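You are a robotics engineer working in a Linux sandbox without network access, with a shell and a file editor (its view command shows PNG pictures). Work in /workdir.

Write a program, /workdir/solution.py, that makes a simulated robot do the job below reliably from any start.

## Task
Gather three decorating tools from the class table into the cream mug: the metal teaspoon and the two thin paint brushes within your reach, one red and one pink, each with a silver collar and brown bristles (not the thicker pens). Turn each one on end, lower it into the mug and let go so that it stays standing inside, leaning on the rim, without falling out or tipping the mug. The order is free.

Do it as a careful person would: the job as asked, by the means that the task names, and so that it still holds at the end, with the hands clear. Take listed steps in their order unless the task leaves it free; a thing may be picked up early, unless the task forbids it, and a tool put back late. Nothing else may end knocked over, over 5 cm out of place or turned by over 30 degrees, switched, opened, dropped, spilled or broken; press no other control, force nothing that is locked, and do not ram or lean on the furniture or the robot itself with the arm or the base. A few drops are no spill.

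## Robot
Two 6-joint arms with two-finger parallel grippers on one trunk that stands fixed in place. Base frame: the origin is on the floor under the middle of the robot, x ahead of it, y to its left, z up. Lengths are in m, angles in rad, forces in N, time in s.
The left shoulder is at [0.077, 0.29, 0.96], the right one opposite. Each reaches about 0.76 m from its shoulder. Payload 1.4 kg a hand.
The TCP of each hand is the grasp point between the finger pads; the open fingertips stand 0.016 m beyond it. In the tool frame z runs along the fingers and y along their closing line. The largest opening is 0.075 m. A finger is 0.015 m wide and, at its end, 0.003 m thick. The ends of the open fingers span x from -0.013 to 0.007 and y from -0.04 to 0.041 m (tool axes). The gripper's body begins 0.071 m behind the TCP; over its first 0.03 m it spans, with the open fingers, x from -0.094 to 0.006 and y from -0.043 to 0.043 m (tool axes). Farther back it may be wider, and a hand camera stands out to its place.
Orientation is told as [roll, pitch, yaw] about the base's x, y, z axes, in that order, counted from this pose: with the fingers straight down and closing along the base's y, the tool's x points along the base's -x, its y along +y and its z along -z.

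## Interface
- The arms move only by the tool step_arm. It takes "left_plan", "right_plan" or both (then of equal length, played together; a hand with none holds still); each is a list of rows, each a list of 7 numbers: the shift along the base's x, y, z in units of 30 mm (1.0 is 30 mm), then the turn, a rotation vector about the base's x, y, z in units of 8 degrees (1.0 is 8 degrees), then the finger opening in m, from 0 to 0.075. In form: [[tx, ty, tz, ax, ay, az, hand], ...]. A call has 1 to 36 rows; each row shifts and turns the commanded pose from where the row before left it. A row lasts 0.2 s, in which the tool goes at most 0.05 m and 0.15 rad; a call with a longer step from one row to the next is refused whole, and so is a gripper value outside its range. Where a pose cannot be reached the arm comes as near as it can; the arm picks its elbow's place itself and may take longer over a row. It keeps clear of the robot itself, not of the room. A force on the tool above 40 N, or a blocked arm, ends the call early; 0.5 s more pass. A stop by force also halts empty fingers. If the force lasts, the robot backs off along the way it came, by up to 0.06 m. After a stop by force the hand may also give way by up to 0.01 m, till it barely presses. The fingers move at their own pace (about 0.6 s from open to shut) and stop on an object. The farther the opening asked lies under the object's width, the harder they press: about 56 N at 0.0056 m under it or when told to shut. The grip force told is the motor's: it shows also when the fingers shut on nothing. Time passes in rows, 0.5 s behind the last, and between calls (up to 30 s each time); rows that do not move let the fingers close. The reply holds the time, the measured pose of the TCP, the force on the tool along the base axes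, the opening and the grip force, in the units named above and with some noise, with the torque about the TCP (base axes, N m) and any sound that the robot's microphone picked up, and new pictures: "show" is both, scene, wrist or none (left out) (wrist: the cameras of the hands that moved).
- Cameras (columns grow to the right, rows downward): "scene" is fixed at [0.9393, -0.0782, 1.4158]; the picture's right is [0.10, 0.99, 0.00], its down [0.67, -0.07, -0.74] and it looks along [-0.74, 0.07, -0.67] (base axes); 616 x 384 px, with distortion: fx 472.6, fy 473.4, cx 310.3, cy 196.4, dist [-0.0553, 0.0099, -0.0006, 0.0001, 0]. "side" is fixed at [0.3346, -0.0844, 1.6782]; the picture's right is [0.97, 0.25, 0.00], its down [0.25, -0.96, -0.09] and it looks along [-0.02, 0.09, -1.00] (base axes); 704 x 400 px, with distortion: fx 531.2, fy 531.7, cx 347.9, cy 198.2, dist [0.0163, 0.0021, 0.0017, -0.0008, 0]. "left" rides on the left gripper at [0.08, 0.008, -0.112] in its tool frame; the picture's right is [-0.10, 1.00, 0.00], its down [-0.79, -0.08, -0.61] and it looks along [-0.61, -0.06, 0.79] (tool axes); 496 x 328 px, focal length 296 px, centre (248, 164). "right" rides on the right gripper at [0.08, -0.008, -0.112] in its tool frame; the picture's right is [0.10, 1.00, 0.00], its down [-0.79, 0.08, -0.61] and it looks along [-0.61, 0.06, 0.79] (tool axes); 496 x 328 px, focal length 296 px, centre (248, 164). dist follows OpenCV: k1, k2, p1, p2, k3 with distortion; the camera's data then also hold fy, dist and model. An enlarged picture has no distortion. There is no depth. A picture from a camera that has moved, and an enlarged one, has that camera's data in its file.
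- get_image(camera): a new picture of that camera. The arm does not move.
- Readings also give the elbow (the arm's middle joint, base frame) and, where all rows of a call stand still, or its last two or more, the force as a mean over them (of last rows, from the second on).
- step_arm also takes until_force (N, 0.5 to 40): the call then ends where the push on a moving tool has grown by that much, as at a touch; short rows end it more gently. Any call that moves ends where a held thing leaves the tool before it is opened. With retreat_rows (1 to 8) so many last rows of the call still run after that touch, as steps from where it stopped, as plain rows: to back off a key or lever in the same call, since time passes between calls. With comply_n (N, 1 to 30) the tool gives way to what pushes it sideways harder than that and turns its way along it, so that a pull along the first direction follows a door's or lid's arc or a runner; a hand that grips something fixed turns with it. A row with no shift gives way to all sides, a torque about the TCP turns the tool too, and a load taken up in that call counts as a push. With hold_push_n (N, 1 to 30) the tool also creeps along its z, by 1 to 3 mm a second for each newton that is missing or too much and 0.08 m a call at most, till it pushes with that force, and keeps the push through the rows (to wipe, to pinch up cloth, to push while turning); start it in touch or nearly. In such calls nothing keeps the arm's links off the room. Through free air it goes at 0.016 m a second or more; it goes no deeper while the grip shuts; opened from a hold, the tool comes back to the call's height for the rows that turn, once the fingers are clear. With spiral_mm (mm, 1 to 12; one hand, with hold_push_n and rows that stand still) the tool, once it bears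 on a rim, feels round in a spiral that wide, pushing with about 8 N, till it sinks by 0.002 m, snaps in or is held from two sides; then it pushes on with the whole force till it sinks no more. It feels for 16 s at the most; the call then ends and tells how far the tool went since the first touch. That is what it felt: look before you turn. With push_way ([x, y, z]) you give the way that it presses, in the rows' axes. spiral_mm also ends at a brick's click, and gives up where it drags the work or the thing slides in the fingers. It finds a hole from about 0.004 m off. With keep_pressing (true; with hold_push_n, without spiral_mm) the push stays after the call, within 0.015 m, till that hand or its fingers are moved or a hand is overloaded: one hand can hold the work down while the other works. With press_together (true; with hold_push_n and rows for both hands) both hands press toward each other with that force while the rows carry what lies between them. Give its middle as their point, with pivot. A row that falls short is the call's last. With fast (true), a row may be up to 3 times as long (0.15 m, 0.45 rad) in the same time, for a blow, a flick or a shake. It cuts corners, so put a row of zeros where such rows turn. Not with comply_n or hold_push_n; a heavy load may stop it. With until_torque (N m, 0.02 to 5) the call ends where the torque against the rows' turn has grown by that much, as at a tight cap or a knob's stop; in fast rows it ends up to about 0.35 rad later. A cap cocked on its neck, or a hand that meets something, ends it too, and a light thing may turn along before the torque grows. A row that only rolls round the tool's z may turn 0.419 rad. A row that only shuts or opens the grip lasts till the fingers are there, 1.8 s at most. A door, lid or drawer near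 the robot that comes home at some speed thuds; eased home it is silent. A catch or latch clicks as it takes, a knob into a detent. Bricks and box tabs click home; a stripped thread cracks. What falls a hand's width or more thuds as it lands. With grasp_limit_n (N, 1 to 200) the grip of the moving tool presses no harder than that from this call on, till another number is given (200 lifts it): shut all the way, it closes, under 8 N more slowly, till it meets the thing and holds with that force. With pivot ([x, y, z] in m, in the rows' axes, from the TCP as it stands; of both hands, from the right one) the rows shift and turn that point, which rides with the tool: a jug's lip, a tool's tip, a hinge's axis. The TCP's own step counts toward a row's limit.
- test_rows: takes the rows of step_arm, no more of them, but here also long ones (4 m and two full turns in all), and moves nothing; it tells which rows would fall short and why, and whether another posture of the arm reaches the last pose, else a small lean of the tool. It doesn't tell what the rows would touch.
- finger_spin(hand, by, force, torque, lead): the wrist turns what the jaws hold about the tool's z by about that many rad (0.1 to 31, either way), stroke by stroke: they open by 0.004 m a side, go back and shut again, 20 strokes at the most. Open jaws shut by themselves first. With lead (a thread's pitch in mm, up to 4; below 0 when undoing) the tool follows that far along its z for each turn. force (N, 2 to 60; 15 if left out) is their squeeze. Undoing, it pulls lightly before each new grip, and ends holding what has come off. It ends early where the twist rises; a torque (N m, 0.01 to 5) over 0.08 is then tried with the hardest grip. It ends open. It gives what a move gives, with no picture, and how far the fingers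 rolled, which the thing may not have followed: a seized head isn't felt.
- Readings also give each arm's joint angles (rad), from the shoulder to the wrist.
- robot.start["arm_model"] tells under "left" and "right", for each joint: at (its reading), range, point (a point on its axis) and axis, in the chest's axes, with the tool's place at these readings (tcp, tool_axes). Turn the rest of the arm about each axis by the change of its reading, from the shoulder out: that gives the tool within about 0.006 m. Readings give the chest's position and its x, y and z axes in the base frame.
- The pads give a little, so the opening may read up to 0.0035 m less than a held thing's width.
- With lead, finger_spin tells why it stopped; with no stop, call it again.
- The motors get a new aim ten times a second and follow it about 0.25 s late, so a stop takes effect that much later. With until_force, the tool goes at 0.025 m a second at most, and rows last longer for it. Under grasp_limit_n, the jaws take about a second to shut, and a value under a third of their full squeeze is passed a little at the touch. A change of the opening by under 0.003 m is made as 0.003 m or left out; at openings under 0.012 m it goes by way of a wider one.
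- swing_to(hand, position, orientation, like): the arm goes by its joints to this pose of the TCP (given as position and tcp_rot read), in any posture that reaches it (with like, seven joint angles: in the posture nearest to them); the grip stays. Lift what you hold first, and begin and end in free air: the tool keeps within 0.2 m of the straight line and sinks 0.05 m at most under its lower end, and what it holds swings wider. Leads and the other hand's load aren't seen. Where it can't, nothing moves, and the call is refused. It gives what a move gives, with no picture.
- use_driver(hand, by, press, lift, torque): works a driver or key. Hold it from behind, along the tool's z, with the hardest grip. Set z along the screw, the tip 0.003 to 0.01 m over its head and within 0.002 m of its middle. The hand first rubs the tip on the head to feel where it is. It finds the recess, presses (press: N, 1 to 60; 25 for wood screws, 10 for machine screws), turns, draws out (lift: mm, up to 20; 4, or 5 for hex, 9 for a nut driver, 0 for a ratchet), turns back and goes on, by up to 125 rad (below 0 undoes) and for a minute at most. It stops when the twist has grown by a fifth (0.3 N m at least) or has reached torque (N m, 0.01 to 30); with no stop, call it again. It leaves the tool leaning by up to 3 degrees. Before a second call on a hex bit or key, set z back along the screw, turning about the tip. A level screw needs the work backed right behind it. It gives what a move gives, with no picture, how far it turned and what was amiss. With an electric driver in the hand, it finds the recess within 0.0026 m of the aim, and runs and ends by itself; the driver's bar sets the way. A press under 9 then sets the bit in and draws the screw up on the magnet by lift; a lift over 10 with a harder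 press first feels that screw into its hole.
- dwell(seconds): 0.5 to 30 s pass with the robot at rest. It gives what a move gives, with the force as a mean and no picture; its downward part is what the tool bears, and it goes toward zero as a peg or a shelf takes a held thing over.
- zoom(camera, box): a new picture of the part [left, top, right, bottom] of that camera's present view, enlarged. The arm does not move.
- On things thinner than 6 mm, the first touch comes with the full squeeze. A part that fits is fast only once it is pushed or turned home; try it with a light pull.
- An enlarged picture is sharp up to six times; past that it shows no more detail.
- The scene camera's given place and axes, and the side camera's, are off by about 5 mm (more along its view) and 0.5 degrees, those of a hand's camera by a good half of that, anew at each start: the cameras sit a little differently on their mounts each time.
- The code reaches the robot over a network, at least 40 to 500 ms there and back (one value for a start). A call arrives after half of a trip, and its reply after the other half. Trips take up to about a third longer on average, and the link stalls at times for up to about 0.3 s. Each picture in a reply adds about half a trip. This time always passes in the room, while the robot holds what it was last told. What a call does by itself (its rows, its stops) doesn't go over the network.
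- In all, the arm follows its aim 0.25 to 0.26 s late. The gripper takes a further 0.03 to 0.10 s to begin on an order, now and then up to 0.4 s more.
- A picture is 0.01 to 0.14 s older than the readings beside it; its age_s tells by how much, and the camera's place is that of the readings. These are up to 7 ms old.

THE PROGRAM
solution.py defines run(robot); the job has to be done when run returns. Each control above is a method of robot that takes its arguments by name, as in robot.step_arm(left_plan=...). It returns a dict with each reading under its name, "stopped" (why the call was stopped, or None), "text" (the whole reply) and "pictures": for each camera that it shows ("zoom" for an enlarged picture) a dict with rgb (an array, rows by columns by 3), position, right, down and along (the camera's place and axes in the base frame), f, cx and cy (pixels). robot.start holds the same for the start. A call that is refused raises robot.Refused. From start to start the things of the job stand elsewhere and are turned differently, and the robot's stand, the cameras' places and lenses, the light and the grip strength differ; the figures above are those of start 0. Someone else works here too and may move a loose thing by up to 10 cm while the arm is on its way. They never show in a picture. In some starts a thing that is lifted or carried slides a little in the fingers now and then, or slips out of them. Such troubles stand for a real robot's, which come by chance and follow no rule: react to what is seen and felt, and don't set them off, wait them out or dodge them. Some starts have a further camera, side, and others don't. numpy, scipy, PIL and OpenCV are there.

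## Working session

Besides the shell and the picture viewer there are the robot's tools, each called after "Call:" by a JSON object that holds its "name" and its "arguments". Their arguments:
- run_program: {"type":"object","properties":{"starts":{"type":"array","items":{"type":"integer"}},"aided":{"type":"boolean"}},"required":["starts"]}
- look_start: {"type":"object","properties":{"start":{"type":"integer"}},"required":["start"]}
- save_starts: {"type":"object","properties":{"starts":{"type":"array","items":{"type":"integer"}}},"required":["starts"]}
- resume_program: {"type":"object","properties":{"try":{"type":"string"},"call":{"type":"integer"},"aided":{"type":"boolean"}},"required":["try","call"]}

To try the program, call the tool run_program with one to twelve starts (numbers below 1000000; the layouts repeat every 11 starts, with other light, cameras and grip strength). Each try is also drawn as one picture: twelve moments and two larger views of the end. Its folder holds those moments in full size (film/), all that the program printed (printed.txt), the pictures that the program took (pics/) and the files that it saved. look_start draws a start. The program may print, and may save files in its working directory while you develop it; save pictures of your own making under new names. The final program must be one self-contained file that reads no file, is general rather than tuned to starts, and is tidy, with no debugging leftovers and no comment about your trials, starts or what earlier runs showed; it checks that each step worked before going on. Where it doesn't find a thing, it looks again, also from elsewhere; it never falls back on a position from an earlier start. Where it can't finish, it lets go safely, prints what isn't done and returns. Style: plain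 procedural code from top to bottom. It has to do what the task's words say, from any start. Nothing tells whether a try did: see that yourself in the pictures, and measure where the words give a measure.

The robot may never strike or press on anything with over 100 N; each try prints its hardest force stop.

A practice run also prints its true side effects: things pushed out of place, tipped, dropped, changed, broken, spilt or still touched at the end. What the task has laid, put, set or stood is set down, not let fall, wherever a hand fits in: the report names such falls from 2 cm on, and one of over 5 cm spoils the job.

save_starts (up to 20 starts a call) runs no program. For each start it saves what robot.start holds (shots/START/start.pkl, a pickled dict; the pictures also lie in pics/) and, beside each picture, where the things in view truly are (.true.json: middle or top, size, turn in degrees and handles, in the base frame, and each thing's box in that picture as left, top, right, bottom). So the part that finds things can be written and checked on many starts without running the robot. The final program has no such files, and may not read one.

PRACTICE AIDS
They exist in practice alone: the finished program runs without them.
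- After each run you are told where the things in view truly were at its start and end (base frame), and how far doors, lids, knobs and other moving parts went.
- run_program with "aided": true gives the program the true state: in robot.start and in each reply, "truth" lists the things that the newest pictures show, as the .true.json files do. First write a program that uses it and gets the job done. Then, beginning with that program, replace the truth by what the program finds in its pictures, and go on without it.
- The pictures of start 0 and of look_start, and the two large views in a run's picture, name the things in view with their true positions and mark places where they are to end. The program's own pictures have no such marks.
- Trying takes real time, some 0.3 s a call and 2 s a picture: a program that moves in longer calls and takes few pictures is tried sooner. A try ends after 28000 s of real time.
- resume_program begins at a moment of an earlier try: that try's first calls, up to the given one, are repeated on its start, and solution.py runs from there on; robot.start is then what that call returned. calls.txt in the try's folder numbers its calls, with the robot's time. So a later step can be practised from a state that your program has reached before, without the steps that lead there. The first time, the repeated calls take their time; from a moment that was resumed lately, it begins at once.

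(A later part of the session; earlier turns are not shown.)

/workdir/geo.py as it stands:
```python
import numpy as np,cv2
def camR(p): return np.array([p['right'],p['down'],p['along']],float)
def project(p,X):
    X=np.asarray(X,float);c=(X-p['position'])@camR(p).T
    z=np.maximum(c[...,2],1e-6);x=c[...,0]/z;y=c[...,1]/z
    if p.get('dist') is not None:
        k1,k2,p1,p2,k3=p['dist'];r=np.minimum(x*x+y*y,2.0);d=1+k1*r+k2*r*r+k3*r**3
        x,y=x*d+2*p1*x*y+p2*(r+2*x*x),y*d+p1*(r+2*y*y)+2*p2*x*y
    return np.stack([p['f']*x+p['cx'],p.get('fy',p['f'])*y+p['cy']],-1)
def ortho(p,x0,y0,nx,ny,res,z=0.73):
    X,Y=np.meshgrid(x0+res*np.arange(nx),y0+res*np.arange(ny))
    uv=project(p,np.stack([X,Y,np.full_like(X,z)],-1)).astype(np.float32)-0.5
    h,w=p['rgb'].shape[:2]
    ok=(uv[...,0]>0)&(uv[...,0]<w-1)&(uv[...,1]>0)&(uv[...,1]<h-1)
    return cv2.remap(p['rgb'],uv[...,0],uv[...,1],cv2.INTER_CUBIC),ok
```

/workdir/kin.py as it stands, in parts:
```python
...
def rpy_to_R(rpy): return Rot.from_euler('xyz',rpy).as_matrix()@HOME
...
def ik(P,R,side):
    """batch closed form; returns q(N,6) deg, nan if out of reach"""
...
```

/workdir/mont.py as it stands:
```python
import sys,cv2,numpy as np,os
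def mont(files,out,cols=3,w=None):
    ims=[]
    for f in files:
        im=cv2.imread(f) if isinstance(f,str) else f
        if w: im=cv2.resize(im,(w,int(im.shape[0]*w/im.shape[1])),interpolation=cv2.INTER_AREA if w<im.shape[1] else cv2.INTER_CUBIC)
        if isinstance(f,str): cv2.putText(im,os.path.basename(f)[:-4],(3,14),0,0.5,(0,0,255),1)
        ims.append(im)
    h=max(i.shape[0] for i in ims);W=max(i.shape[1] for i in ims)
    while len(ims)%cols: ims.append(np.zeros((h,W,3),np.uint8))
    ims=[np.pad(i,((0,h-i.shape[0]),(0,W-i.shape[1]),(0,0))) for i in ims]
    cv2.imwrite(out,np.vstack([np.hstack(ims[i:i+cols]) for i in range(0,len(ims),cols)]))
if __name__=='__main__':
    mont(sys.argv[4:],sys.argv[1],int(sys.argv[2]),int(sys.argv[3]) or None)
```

View /workdir/v/a.png

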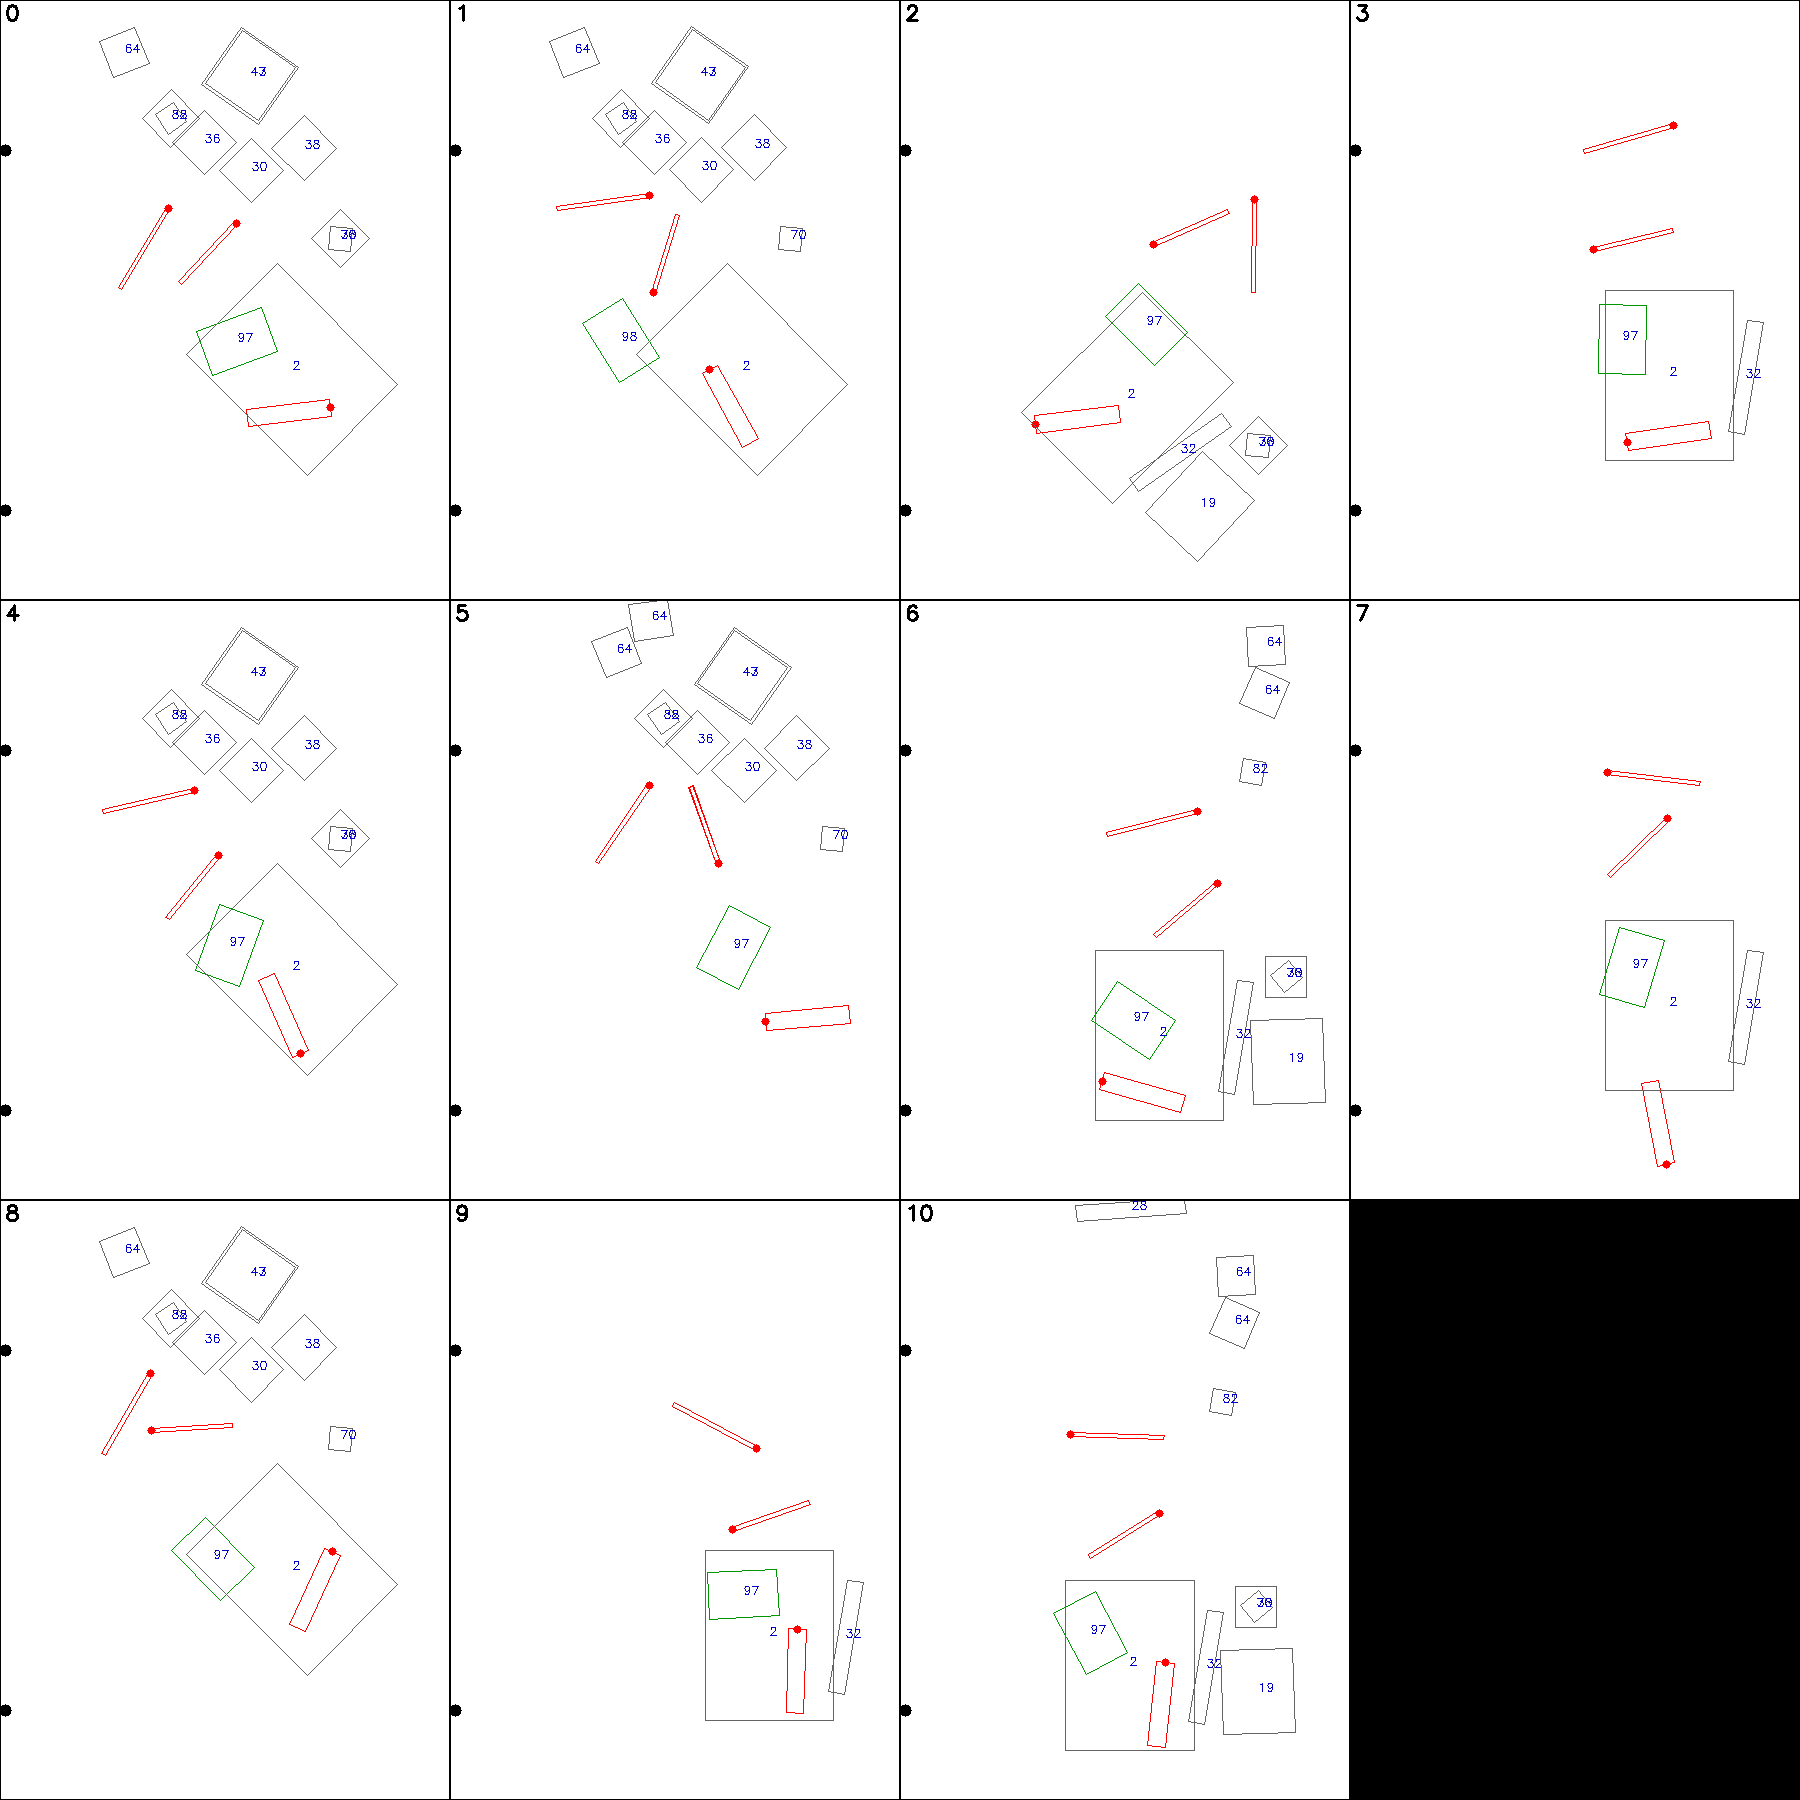

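```bash
cd /workdir; cat > solution.py <<'E'
import numpy as np, pickle, time
from scipy.spatial.transform import Rotation as Rot
HOME=np.diag([-1.,1.,-1.])
def R_to_rpy(R): return Rot.from_matrix(R@HOME).as_euler('xyz')
def run(robot):
    log=[]
    def keep(tag,r):
        log.append((tag,r)); return r
    s=keep('start',robot.start)
    keep('swing',robot.swing_to(hand='left',position=[0.2,0.55,1.0],orientation=[0,0,0.8]))
    cam=s['pictures']['side'];C=cam['position']
    def px(X):
        c=np.array([cam['right'],cam['down'],cam['along']])@(X-C);return cam['f']*c[:2]/c[2]+[cam['cx'],cam['cy']]
    P=np.array([0.56,-0.05,0.98])
    z=np.array([0.85,0.5,0]);mid=P-0.08*z
    v=(C-mid)/np.linalg.norm(C-mid);z=z-v*(v@z);z/=np.linalg.norm(z)
    for name,R in (('y',np.c_[np.cross(v,z),v,z]),('x',np.c_[-v,np.cross(z,-v),z]),('-y',np.c_[np.cross(-v,z),-v,z])):
        try: keep('swing',robot.swing_to(hand='right',position=list(P),orientation=list(R_to_rpy(R))))
        except robot.Refused as e: print(name,e);continue
        for w in (0.0,0.025):
            keep('grip',robot.step_arm(right_plan=[[0,0,0,0,0,0,w]]*3))
            for c,h in((px(mid),95),(px(P-0.02*z),36)):
                keep('zoom',robot.zoom(camera='side',box=[c[0]-h*1.76,c[1]-h,c[0]+h*1.76,c[1]+h]))
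    pickle.dump(log,open('log.pkl','wb'))
E
```

```text
(no output)
```

Call:
{"name": "run_program", "arguments": {"starts": [0], "aided": true}}

```text
start 0: the program ran to its end; ended at 15 s after 16 calls; force stops 0; side effects: none; picture: runs/005_start0/film.png
truly, at the start (base frame, m): paint brush middle [0.29, 0.136, 0.733], turned 59.0 degrees; desk mug top [0.428, -0.025, 0.739], turned 20.0 degrees; paint brush middle [0.397, 0.128, 0.733], turned 47.0 degrees; teaspoon middle [0.532, -0.138, 0.739], turned 7.0 degrees; mug middle [0.445, -0.019, 0.779], turned 20.0 degrees; dusting pouch middle [0.335, 0.353, 0.78], turned 125.0 degrees; fluted pastry cutter middle [0.391, 0.312, 0.748], turned 45.0 degrees; large round pastry cutter middle [0.469, 0.266, 0.745], turned 45.0 degrees; cornflour pot middle [0.335, 0.353, 0.749], turned 45.0 degrees; work mat middle [0.537, -0.066, 0.731], turned 45.0 degrees; white paper sheet middle [0.142, 0.323, 0.73], its own corners [[0.17, 0.166, 0.73], [0.3, 0.304, 0.73], [0.115, 0.48, 0.73], [-0.015, 0.342, 0.73]], 100% lying open; dusting pouch middle [0.617, 0.152, 0.774], turned 85.0 degrees; glass ramekin middle [0.557, 0.303, 0.749], turned 45.0 degrees; buttercream tub lid middle [0.467, 0.424, 0.772], turned 145.0 degrees; plain cupcake middle [0.257, 0.462, 0.763], turned -68.0 degrees; cornflour pot middle [0.617, 0.152, 0.749], turned 45.0 degrees
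truly, at the end (base frame, m): paint brush middle [0.29, 0.136, 0.733], turned 59.0 degrees; desk mug top [0.428, -0.025, 0.739], turned 20.0 degrees; paint brush middle [0.397, 0.128, 0.733], turned 47.0 degrees; teaspoon middle [0.532, -0.138, 0.739], turned 7.0 degrees; cupcake box lid middle [0.266, 0.518, 0.793], turned to -0.0 degrees (shut 0.0, open 125.0); plain cupcake middle [0.202, 0.519, 0.763], turned 138.0 degrees; plain cupcake middle [0.259, 0.574, 0.763], turned -145.0 degrees; mug middle [0.445, -0.019, 0.779], turned 20.0 degrees; work mat middle [0.537, -0.066, 0.731], turned 45.0 degrees; cupcake box middle [0.258, 0.518, 0.765], turned 44.0 degrees; wooden rolling pin middle [0.629, 0.022, 0.743], turned 125.0 degrees; plain cupcake middle [0.257, 0.462, 0.763], turned -68.0 degrees; plain cupcake middle [0.314, 0.517, 0.763], turned 9.0 degrees; yellow fondant bag middle [0.718, 0.055, 0.74], turned 47.0 degrees; dusting pouch middle [0.617, 0.152, 0.774], turned 85.0 degrees; cornflour pot middle [0.617, 0.152, 0.749], turned 45.0 degrees
truly, parts that move: cupcake box lid turns from 0 (shut) to 125 (open) degrees: -0 at the start, -0 to -0 on the way, -0 at the end
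y it found no way there; nothing moved
```

```bash
cd /workdir; cat > t3.py <<'E'
import pickle,numpy as np,cv2,glob
from geo import *; from kin import *; from mont import mont
log=pickle.load(open(sorted(glob.glob('runs/*'))[-1]+'/log.pkl','rb'))
ims=[]
for t,r in log:
    if 'right_position' in r: last=r
    if t=='zoom':
        p=r['pictures']['zoom'];P=np.array(last['right_position']);R=rpy_to_R(last['right_tcp_rot'])
        k=0 if abs(R[:,1]@p['along'])>0.7 else 1
        big=p['f']<2000
        res=0.0004 if big else 0.00014
        zz=(-0.22 if big else -0.06)+res*np.arange(640);aa=(-0.11 if big else -0.045)+res*np.arange(560)
        Z,A=np.meshgrid(zz,aa)
        uv=project(p,P+Z[...,None]*R[:,2]+A[...,None]*R[:,k]).astype(np.float32)-0.5
        im=cv2.remap(p['rgb'],uv[...,0],uv[...,1],cv2.INTER_CUBIC)[...,::-1].copy()
        im=(255*(im/255.)**0.6).astype(np.uint8)
        st=0.02 if big else 0.01
        for g in np.arange(-0.22,0.12,st):
            for h in np.arange(-0.12,0.12,st):
                cv2.circle(im,(int((g-zz[0])/res),int((h-aa[0])/res)),4 if abs(g)+abs(h)<1e-6 else 1,(0,0,255),-1)
        ims.append(im)
print(len(ims))
mont([ims[i] for i in (0,1,8,6,7,9) if i<len(ims)],'v/a.png',3)
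E
python3 t3.py; cat $(ls -d runs/* | tail -1)/printed.txt
```

```text
8
y it found no way there; nothing moved
```

View /workdir/v/a.png

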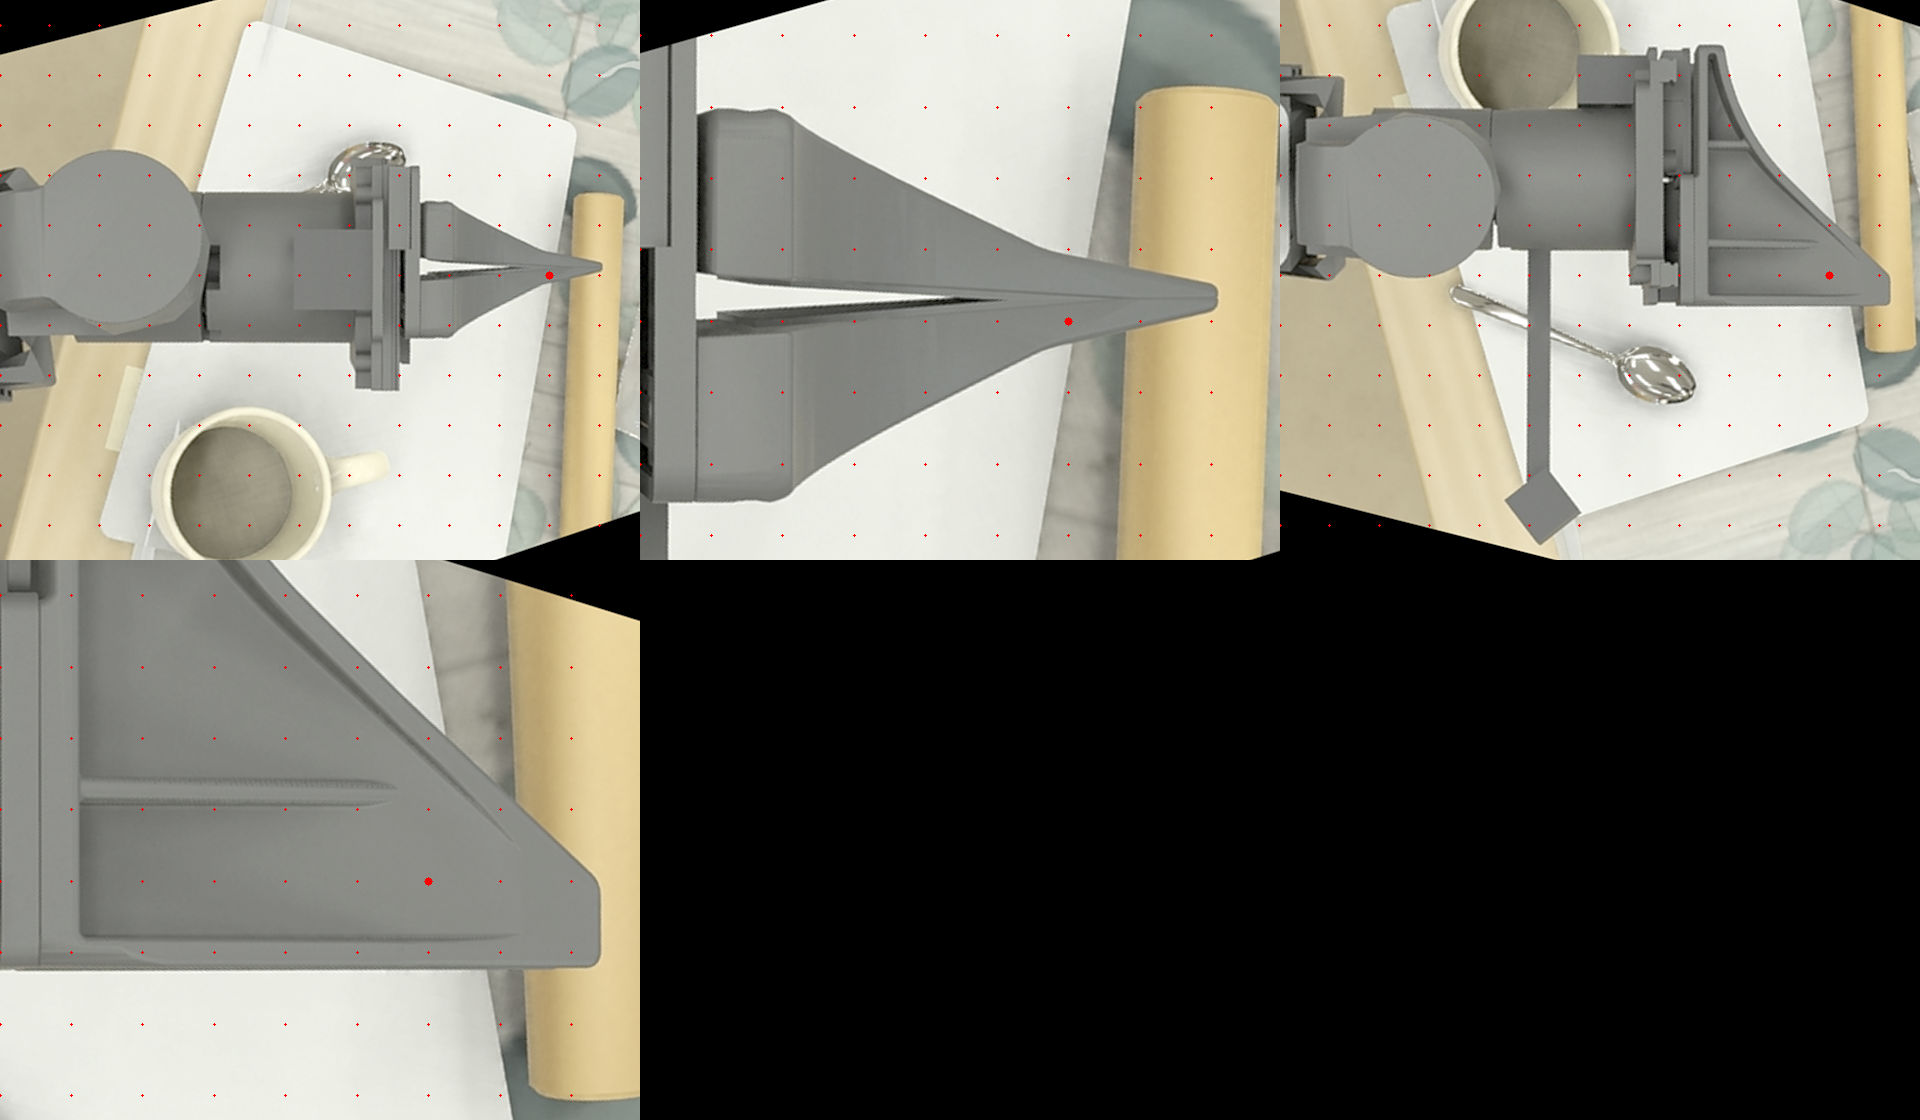

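```bash
cd /workdir
cat > feas.py <<'E'
import pickle,numpy as np,json,glob,sys
from kin import *
def layouts():
    out=[]
    for s in range(11):
        T={}
        for f in glob.glob(f'shots/{s}/pics/*.true.json'):
            for t in json.load(open(f))['things']:
                if t['name'] in('paint brush','teaspoon','mug'): T[{0.136:'red',0.156:'pink',0.14:'spoon',0.116:'mug'}[t['size'][0]]]=t
        L={}
        for k,t in T.items():
            a=np.radians(t['yaw']);u=np.array([np.cos(a),np.sin(a),0]);c=np.array(t['centre'])
            L[k]=(c-0.019*u,u) if k=='mug' else (c,u,t['size'][0])
        out.append(L)
    return out
def ok(q,j4=78,j6=112): return (q[...,2]>24)&(abs(q[...,3])<j4)&(abs(q[...,4]-90)<78)&(abs(q[...,5])<j6)&(q[...,1]<110)
pts=[]
for x,z in[(0.006,z) for z in(0.016,0,-0.015,-0.03,-0.045)]+[(-0.006,0.016),(-0.014,0.008),(-0.022,0),(-0.032,-0.01),(-0.042,-0.02),(-0.051,-0.03),(-0.07,-0.044),(-0.097,-0.051)]:
    t=np.interp(z,[-0.043,-0.009,0.016],[0.027,0.007,0.003])
    pts+=[(x,y,z) for y in(-0.009-t,0,0.009+t)]
pts+=[(x,y,z) for x in(-0.097,-0.06,-0.03,0.006) for y in(-0.046,0,0.046) for z in(-0.056,-0.085)]
pts+=[(0.088,0,-0.108),(0.103,0,-0.123),(0.05,0,-0.12),(0.073,0,-0.123)]
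pts=np.array(pts)
def clear(P,R,mug):
    X=P[:,None]+np.einsum('nij,kj->nki',R,pts)
    r=np.hypot(X[...,0]-mug[0],X[...,1]-mug[1])-0.039;h=X[...,2]-0.827
    return np.where((r>0)&(h>0),np.hypot(r,h),np.maximum(r,h)).min(1),X[...,2].min(1)
def release(side,mug,th,s,ell,amax):
    t=np.radians(th);u=s*np.array([-np.cos(t),0,np.sin(t)]);G=np.array([0.006 if th>0 else -0.006,0,0.016])+0.0035*np.array([-np.sin(t),0,-np.cos(t)])
    dirs=[(0,0)]+[(a,p) for a in(8,16,22,28) if a<=amax for p in range(0,360,20)]
    A,Ps,Sp=np.array([(a,p,k) for a,p in dirs for k in range(0,360,6)],float).T
    F=np.c_[u,[0,1,0],np.cross(u,[0,1,0])]
    D=np.array([[0,0,1.],[0,1,0],[-1,0,0]])
    Rw=Rot.from_rotvec(np.radians(A)[:,None]*np.c_[-np.sin(np.radians(Ps)),np.cos(np.radians(Ps)),0*A])*Rot.from_euler('z',Sp,degrees=True)
    R=Rw.as_matrix()@D@F.T;d=R@u
    bot=np.array([mug[0],mug[1],0.744])+0.044*np.c_[d[:,:2]/-d[:,2:],0*A]
    P=bot-ell*d-R@G;Pe=np.array([mug[0],mug[1],0.84])-ell*d-R@G
    m=ok(ik(P,R,side))&ok(ik(Pe,R,side))
    if not m.any(): return None
    c,z=clear(P[m],R[m],mug);g=(c>0.004)&(z>0.76)
    return (A[m][g].min(),g.sum()) if g.any() else None
def picks(side,c,u,L,mug,d):
    out={}
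    for end in(1,-1):
        g=c+end*u*(L/2-d);g[2]=0.7335
        for s in(1,-1):
            f=-end*s*u;yaw=np.arctan2(f[1],f[0])
            for th in(-20,-10,0,10,20,30,40,45):
                for rho in(0,10,-10,20,-20):
                    R=Rot.from_euler('yxz',[np.radians(-th),np.radians(rho),yaw]).as_matrix()@HOME
                    t=np.radians(th);G=np.array([0.006 if th>0 else -0.006,0,0.016])+0.0035*np.array([-np.sin(t),0,-np.cos(t)])
                    P=np.array([g-R@G,g-R@G+[0,0,0.04]]);RR=np.array([R,R])
                    if ok(ik(P,RR,side)).all() and clear(P,RR,mug)[0].min()>0.008:
                        out[(end,s,th)]=rho;break
    return out
if __name__=='__main__':
  for i,L in enumerate(layouts()):
    mug=L['mug'][0];print('layout',i,mug.round(2)[:2])
    for k in('spoon','red','pink'):
        c,u,ln=L[k];txt=''
        for side in(1,-1):
            pk=picks(side,c,u,ln,mug,0.018);cache={}
            for end in(1,-1):
                for s in(1,-1):
                    l=[]
                    for (e,s2,th),rho in pk.items():
                        if (e,s2)!=(end,s): continue
                        if (th,s) not in cache: cache[th,s]=release(side,mug,th,s,ln-0.018,22)
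                        r=cache[th,s]
                        if r: l.append(f'{th}'+(f'r{abs(rho)}' if rho else '')+f'/{r[0]:.0f}')
                    if l: txt+=f" {'L' if side>0 else 'R'}{'head' if end>0 else 'tail'}{'A' if s>0 else 'B'}[{' '.join(l)}]"
        print('   ',k,txt)
E
time python3 feas.py
```

```text
layout 0 [ 0.43 -0.03]
    spoon  LtailA[20r20/0 30r10/0 40r10/0 45/0] RheadB[20/22] RtailA[0/22 10/22 20/0 30/0 40/0 45/0]
    red  LheadB[-20/0 -10/0 0/8 10/16 20/22] LtailA[20/0 30/0 40/0 45/0] LtailB[-20/0 -10/0 0/8 10/16 20/22] RtailA[20/0 30/0 40/0 45/0]
    pink  LheadA[0/16 10/8 20/0 30/0 40r20/0] LheadB[-20/0 -10/0 0/0 10/16 20/22] LtailA[0/16 10/8 20/0 30r20/0] LtailB[-20/0 -10/0 0/0 10/16 20/22] RheadB[20/22] RtailA[0/16 10/8 20/0 30/0 40/0 45/0]
layout 1 [ 0.35 -0.03]
    spoon  LheadA[20r10/0 30/0 40/0 45/0] RheadA[0/22 10/22 20/0 30/0 40/0 45/0] RheadB[-20/0 -10/0 0/8 10/16] RtailA[0/22 10/22 20/0] RtailB[-20r10/0 -10/0 0/8 10/16]
    red  LtailA[20/0 30/0 40/0 45/0] LtailB[-20/0 -10/0 0/8 10/16]
    pink  LheadB[-20/0 -10/0 0/8 10/16 20/22] LtailA[0/16 10/8 20/0 30/0 40/0 45/0] RheadB[20r20/22] RtailA[0r10/16 10r10/8 20/0 30/0 40/0 45/0] RtailB[-20/0 -10/0]
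layout 2 [0.45 0.02]
    spoon  LheadA[0/22 10/22 20/0 30/0 40/0 45/0] LheadB[-20/0 -10/0 0/8 10/16] LtailB[0r20/8 10r10/16 20r10/22] RheadA[0/22 10/22 20/0 30/0 40/0 45/0] RtailB[-20/0 -10/0 0/8 10/16 20/22]
    red  LheadA[20/0 30/0 40/0 45/0] LtailB[0r20/8 10r10/16] RheadA[30r10/0 40/0 45/0]
    pink  LheadA[0r20/16 10r20/8 20r20/0 30r20/0 40r20/0 45r20/0] LheadB[-20r20/0 -10r20/0 0r20/0 10r20/16 20r20/22] LtailA[0r20/16] LtailB[20r20/22]
layout 3 [0.5 0. ]
    spoon  LheadA[45r20/0] RheadA[0/22 10/22 20/0 30/0 40/0 45/0]
    red  LheadA[20/0 30/0 40/0 45/0] LtailB[0r20/8 10r10/16 20/22] RheadA[20r20/0 30r10/0 40/0 45/0]
    pink  LheadB[10/8 20/22] LtailA[0/16 10/8 20/0 30/0 40/0 45/0]
layout 4 [ 0.43 -0.04]
    spoon  RheadA[0/22 10/22 20/0 30r10/0] RheadB[-20r10/0 -10/0 0/8 10/16 20/22] RtailA[0/22 10/22]
    red  LheadA[20/0 30/0] LheadB[-20/0 -10/0 0/8 10/16 20/22] LtailA[20/0 30/0 40/0 45r10/0] LtailB[-20/0 -10/0 0/8 10/16 20/22] RtailA[20/0 30/0 40/0 45/0]
    pink  LheadB[-20/0 -10/0 0/0 10/16 20/22] LtailA[0/16 10/8 20/0 30/0 40/0 45/0] LtailB[-20r10/0] RheadB[20r20/22] RtailA[0r10/16 10r10/8 20/0 30/0 40/0 45/0]
layout 5 [ 0.53 -0.01]
    spoon  RheadA[20/0 30/0 40/0 45/0]
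    red  LheadB[0/8 10/16 20/22] LtailA[20/0 30/0 40/0 45/0] LtailB[-20/0 -10r10/0 0r20/8]
    pink  LheadA[0/16 10/8 20r10/0] LheadB[-20/0 -10/0 0/0 10/8 20/16] LtailA[0/16 10/8 20/0 30/0 40/0 45r10/8] LtailB[-20/0 -10/0 0/0 10/8 20/16] RtailA[0r10/16 10/8 20/0 30/0 40/0 45/0]
layout 6 [ 0.45 -0.16]
    spoon  LheadA[45r10/8] RheadA[0/22 10/22 20/0 30/0 40/0 45/0] RtailB[-10r10/0 0/8 10/16 20/22]
    red  LheadB[-10r20/0 0r20/8 10r10/16 20r10/22] LtailA[20/8 30/8 40/8 45/8] LtailB[-20/0 -10/0 0/8 10/16 20r10/22] RtailA[20/0 30/0 40/0 45/0]
    pink  LheadB[-10r20/0 0/0 10/8 20/16] LtailA[0/16 10/8 20/8 30/8 40/8 45/8] RtailA[20r10/0 30/0 40/0 45/0]
layout 7 [ 0.53 -0.04]
    spoon  RheadA[0/22 10/22] RheadB[-20r20/0 -10r10/0 0r10/8 10/8 20/22] RtailA[0/22 10/22 20/0 30/0 40/0 45/0] RtailB[-20/0 -10/0 0/8 10/8 20/22]
    red  LheadB[-10r20/0 0r10/8 10/16 20/22] LtailA[20/0 30/0 40/0 45/0] LtailB[-20/0 -10/0 0/8 10/16] RtailA[30/0 40/0 45/0]
    pink  LheadA[0/16 10/8 20/0 30/8 40/0 45/0] LtailB[20/16]
layout 8 [ 0.42 -0.06]
    spoon  RheadB[20r20/22] RtailA[0r10/22 10/22 20/0 30/0 40/0 45/0]
    red  LheadA[20/0 30/0 40/0 45/0] LtailB[-20/0 -10/0 0/8 10/16 20/22] RheadA[20/0 30/0 40/0 45/0]
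    pink  LheadA[0/16 10/8 20/0 30r20/0] LheadB[-20/0 -10/0 0/0 10/8 20/22] LtailA[0/16 10/8 20/0 30r20/0] LtailB[-20/0 -10/0 0/0 10/8 20/22] RtailA[0/16 10/8 20/0 30/0 40/0 45/0]
layout 9 [ 0.52 -0.11]
    spoon  RheadA[0r10/22 10r20/22 20r20/0] RheadB[20r10/22] RtailA[0r10/22 10r10/22 20r10/0 30r10/0 40r10/0 45r20/0] RtailB[-20r10/0 -10r10/0 0r10/8 10r10/16 20r10/22]
    red  LheadA[20r10/8 30/8 40/8 45/8] RheadA[20/0 30/0 40/0 45/0]
    pink  LheadB[10/8 20/16] LtailA[10/16 20/8 30/8 40/8 45/8]
layout 10 [ 0.38 -0.19]
    spoon  RheadA[0/22 10/22 20/0] RheadB[-20/0 -10/0 0/8 10/16] RtailA[0/22 10/22 20/0 30/0 40/0 45/0] RtailB[-20/0 -10/0 0/8 10/16]
    red  LheadB[-20r10/0 -10r10/0 0/8 10/16 20/22] LtailA[20/8 30/0 40/0 45/8] LtailB[-20/0 -10/0 0/8 10/16 20/22] RheadB[10/16] RtailA[20/0 30/0 40/0 45/0]
    pink  LheadA[0/16 10/8 20/8 30/0 40/8 45/8] LtailB[-10/0 0/0 10/8 20/16] RheadA[0r10/16 10r10/0 20/0 30/0 40/0 45/0] RheadB[-20/0]
real	0m7.295s
user	0m7.301s
sys	0m0.120s
```

```bash
cd /workdir; df -h . | tail -1
cat > tips.py <<'E'
import pickle,numpy as np,cv2
from geo import *; from kin import *
ims=[]
for hand in('left','right'):
  for s in range(20):
    st=pickle.load(open(f'shots/{s}/start.pkl','rb'));p=st['pictures'][hand]
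    P=np.array(st[hand+'_position']);R=rpy_to_R(st[hand+'_tcp_rot'])
    uv=project(p,P+np.array([[0.006,-0.0387,0.016],[0.006,0.0387,0.016]])@R.T)
    row=[]
    for u,v in uv:
        c=cv2.resize(p['rgb'][int(v)-18:int(v)+18,int(u)-18:int(u)+18],None,fx=4,fy=4,interpolation=cv2.INTER_CUBIC)[...,::-1].copy()
        cv2.circle(c,(int((u-int(u)+18)*4),int((v-int(v)+18)*4)),2,(0,0,255),-1);row.append(c)
    ims.append(np.hstack(row))
  print(hand,uv,R.T@(p['position']-P),camR(p)@R)
from mont import mont
mont(ims,'v/a.png',5)
E
python3 tips.py
```

```text
/dev/vda        252G  1.6G   80G   2% /
left [[168.70387026 132.57000264]
 [324.80993186 119.11860309]] [ 0.07992663  0.00858105 -0.11086329] [[-9.86247825e-02  9.95161792e-01  1.44089327e-04]
 [-7.87108186e-01 -7.79353148e-02 -6.11885046e-01]
 [-6.08883692e-01 -6.04039982e-02  7.90893790e-01]]
right [[168.9530052  117.57859418]
 [324.94921691 130.94937062]] [ 0.07949408 -0.00711405 -0.11154421] [[ 0.09709001  0.99534483  0.00105444]
 [-0.78736925  0.07745903 -0.61151145]
 [-0.60865596  0.05858006  0.79121113]]
```

View /workdir/v/a.png

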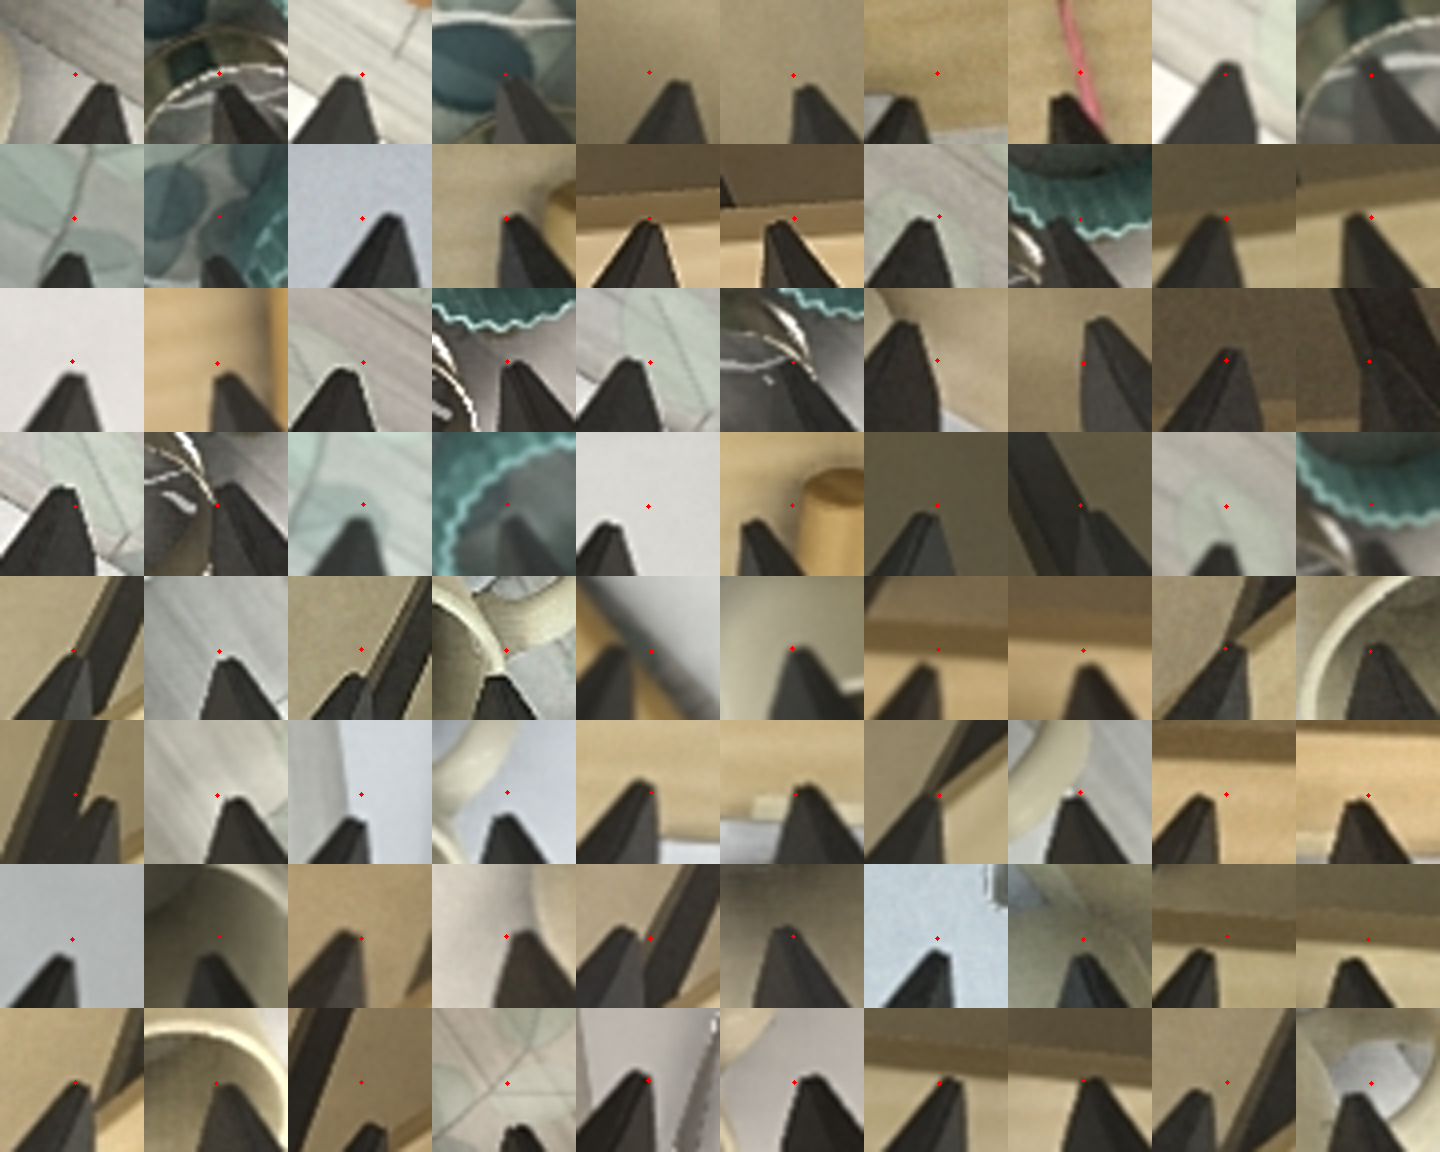

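```bash
cd /workdir; cat > t4.py <<'E'
import pickle,numpy as np,glob
from kin import *
from scipy.optimize import least_squares
data=[]
for run in glob.glob('runs/003*'):
    for t,r in pickle.load(open(run+'/log.pkl','rb')):
        if 'left_position' in r:
            for h,s in(('left',1),('right',-1)):
                j=r[h+'_joint angles'];q=[-s*j[0],j[1],j[3],j[4],np.pi/2-s*(j[5]-np.pi/2),s*j[6]]
                data.append((s,q,np.array(r[h+'_position'])-r['chest position'],rpy_to_R(r[h+'_tcp_rot'])))
S,Q,P,R=[np.array(a) for a in zip(*data)]
def pose(c):
    az,q2,q3,q4,q5,q6=Q.T[...,None];e=np.c_[np.cos(az),np.sin(az),0*az];n=np.c_[-np.sin(az),np.cos(az),0*az]
    d=lambda a:np.sin(a)*e+np.cos(a)*[0,0,1]
    ph=q2+q3+q4
    W=np.c_[0*S+0.06,0.3*S,0*S]+c[0]*e+c[1]*d(q2)+c[2]*d(q2+q3-c[3])+c[4]*d(ph)
    z=np.sin(q5)*d(ph)+np.cos(q5)*n;y0=np.sin(q5)*n-np.cos(q5)*d(ph);x0=np.cross(y0,z)
    Rr=np.stack([np.cos(q6)*x0-np.sin(q6)*y0,np.sin(q6)*x0+np.cos(q6)*y0,z],-1)
    return W+Rr@[c[5],0,c[6]],Rr
r=least_squares(lambda c:(pose(c)[0]-P).ravel(),[0.02,0.264,0.2522,0.2402,0.074,0.0444,0.1662])
print(r.x.round(4),np.abs(r.fun).max(),r.fun.std(),np.abs(pose(r.x)[1]-R).max())
# trunk
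from geo import *
def ray(p,u,v):
    K=np.array([[p['f'],0,p['cx']],[0,p['fy'],p['cy']],[0,0,1]]);x=cv2.undistortPoints(np.array([[[u,v]]],float),K,p['dist'])[0,0]
    return camR(p).T@np.r_[x,1]
def tri(l):
    A=sum(np.eye(3)-np.outer(d,d)/(d@d) for c,d in l);b=sum((np.eye(3)-np.outer(d,d)/(d@d))@c for c,d in l);return np.linalg.solve(A,b)
p0=pickle.load(open('shots/0/start.pkl','rb'))['pictures']['scene'];p8=pickle.load(open('shots/8/start.pkl','rb'))['pictures']['scene'];p2=pickle.load(open('shots/2/start.pkl','rb'))['pictures']['scene']
print(tri([(p0['position'],ray(p0,91,157)),(p8['position'],ray(p8,36,250))]),tri([(p0['position'],ray(p0,99,181)),(p8['position'],ray(p8,44,280))]))
E
python3 t4.py
```

```text
[0.02   0.264  0.2522 0.2408 0.0739 0.044  0.1665] 0.0007997435249572638 0.00025501681207006115 0.0033550625044115184
[ 0.17327605 -0.43222863  0.85936418] [ 0.15836835 -0.44131811  0.78728801]
```

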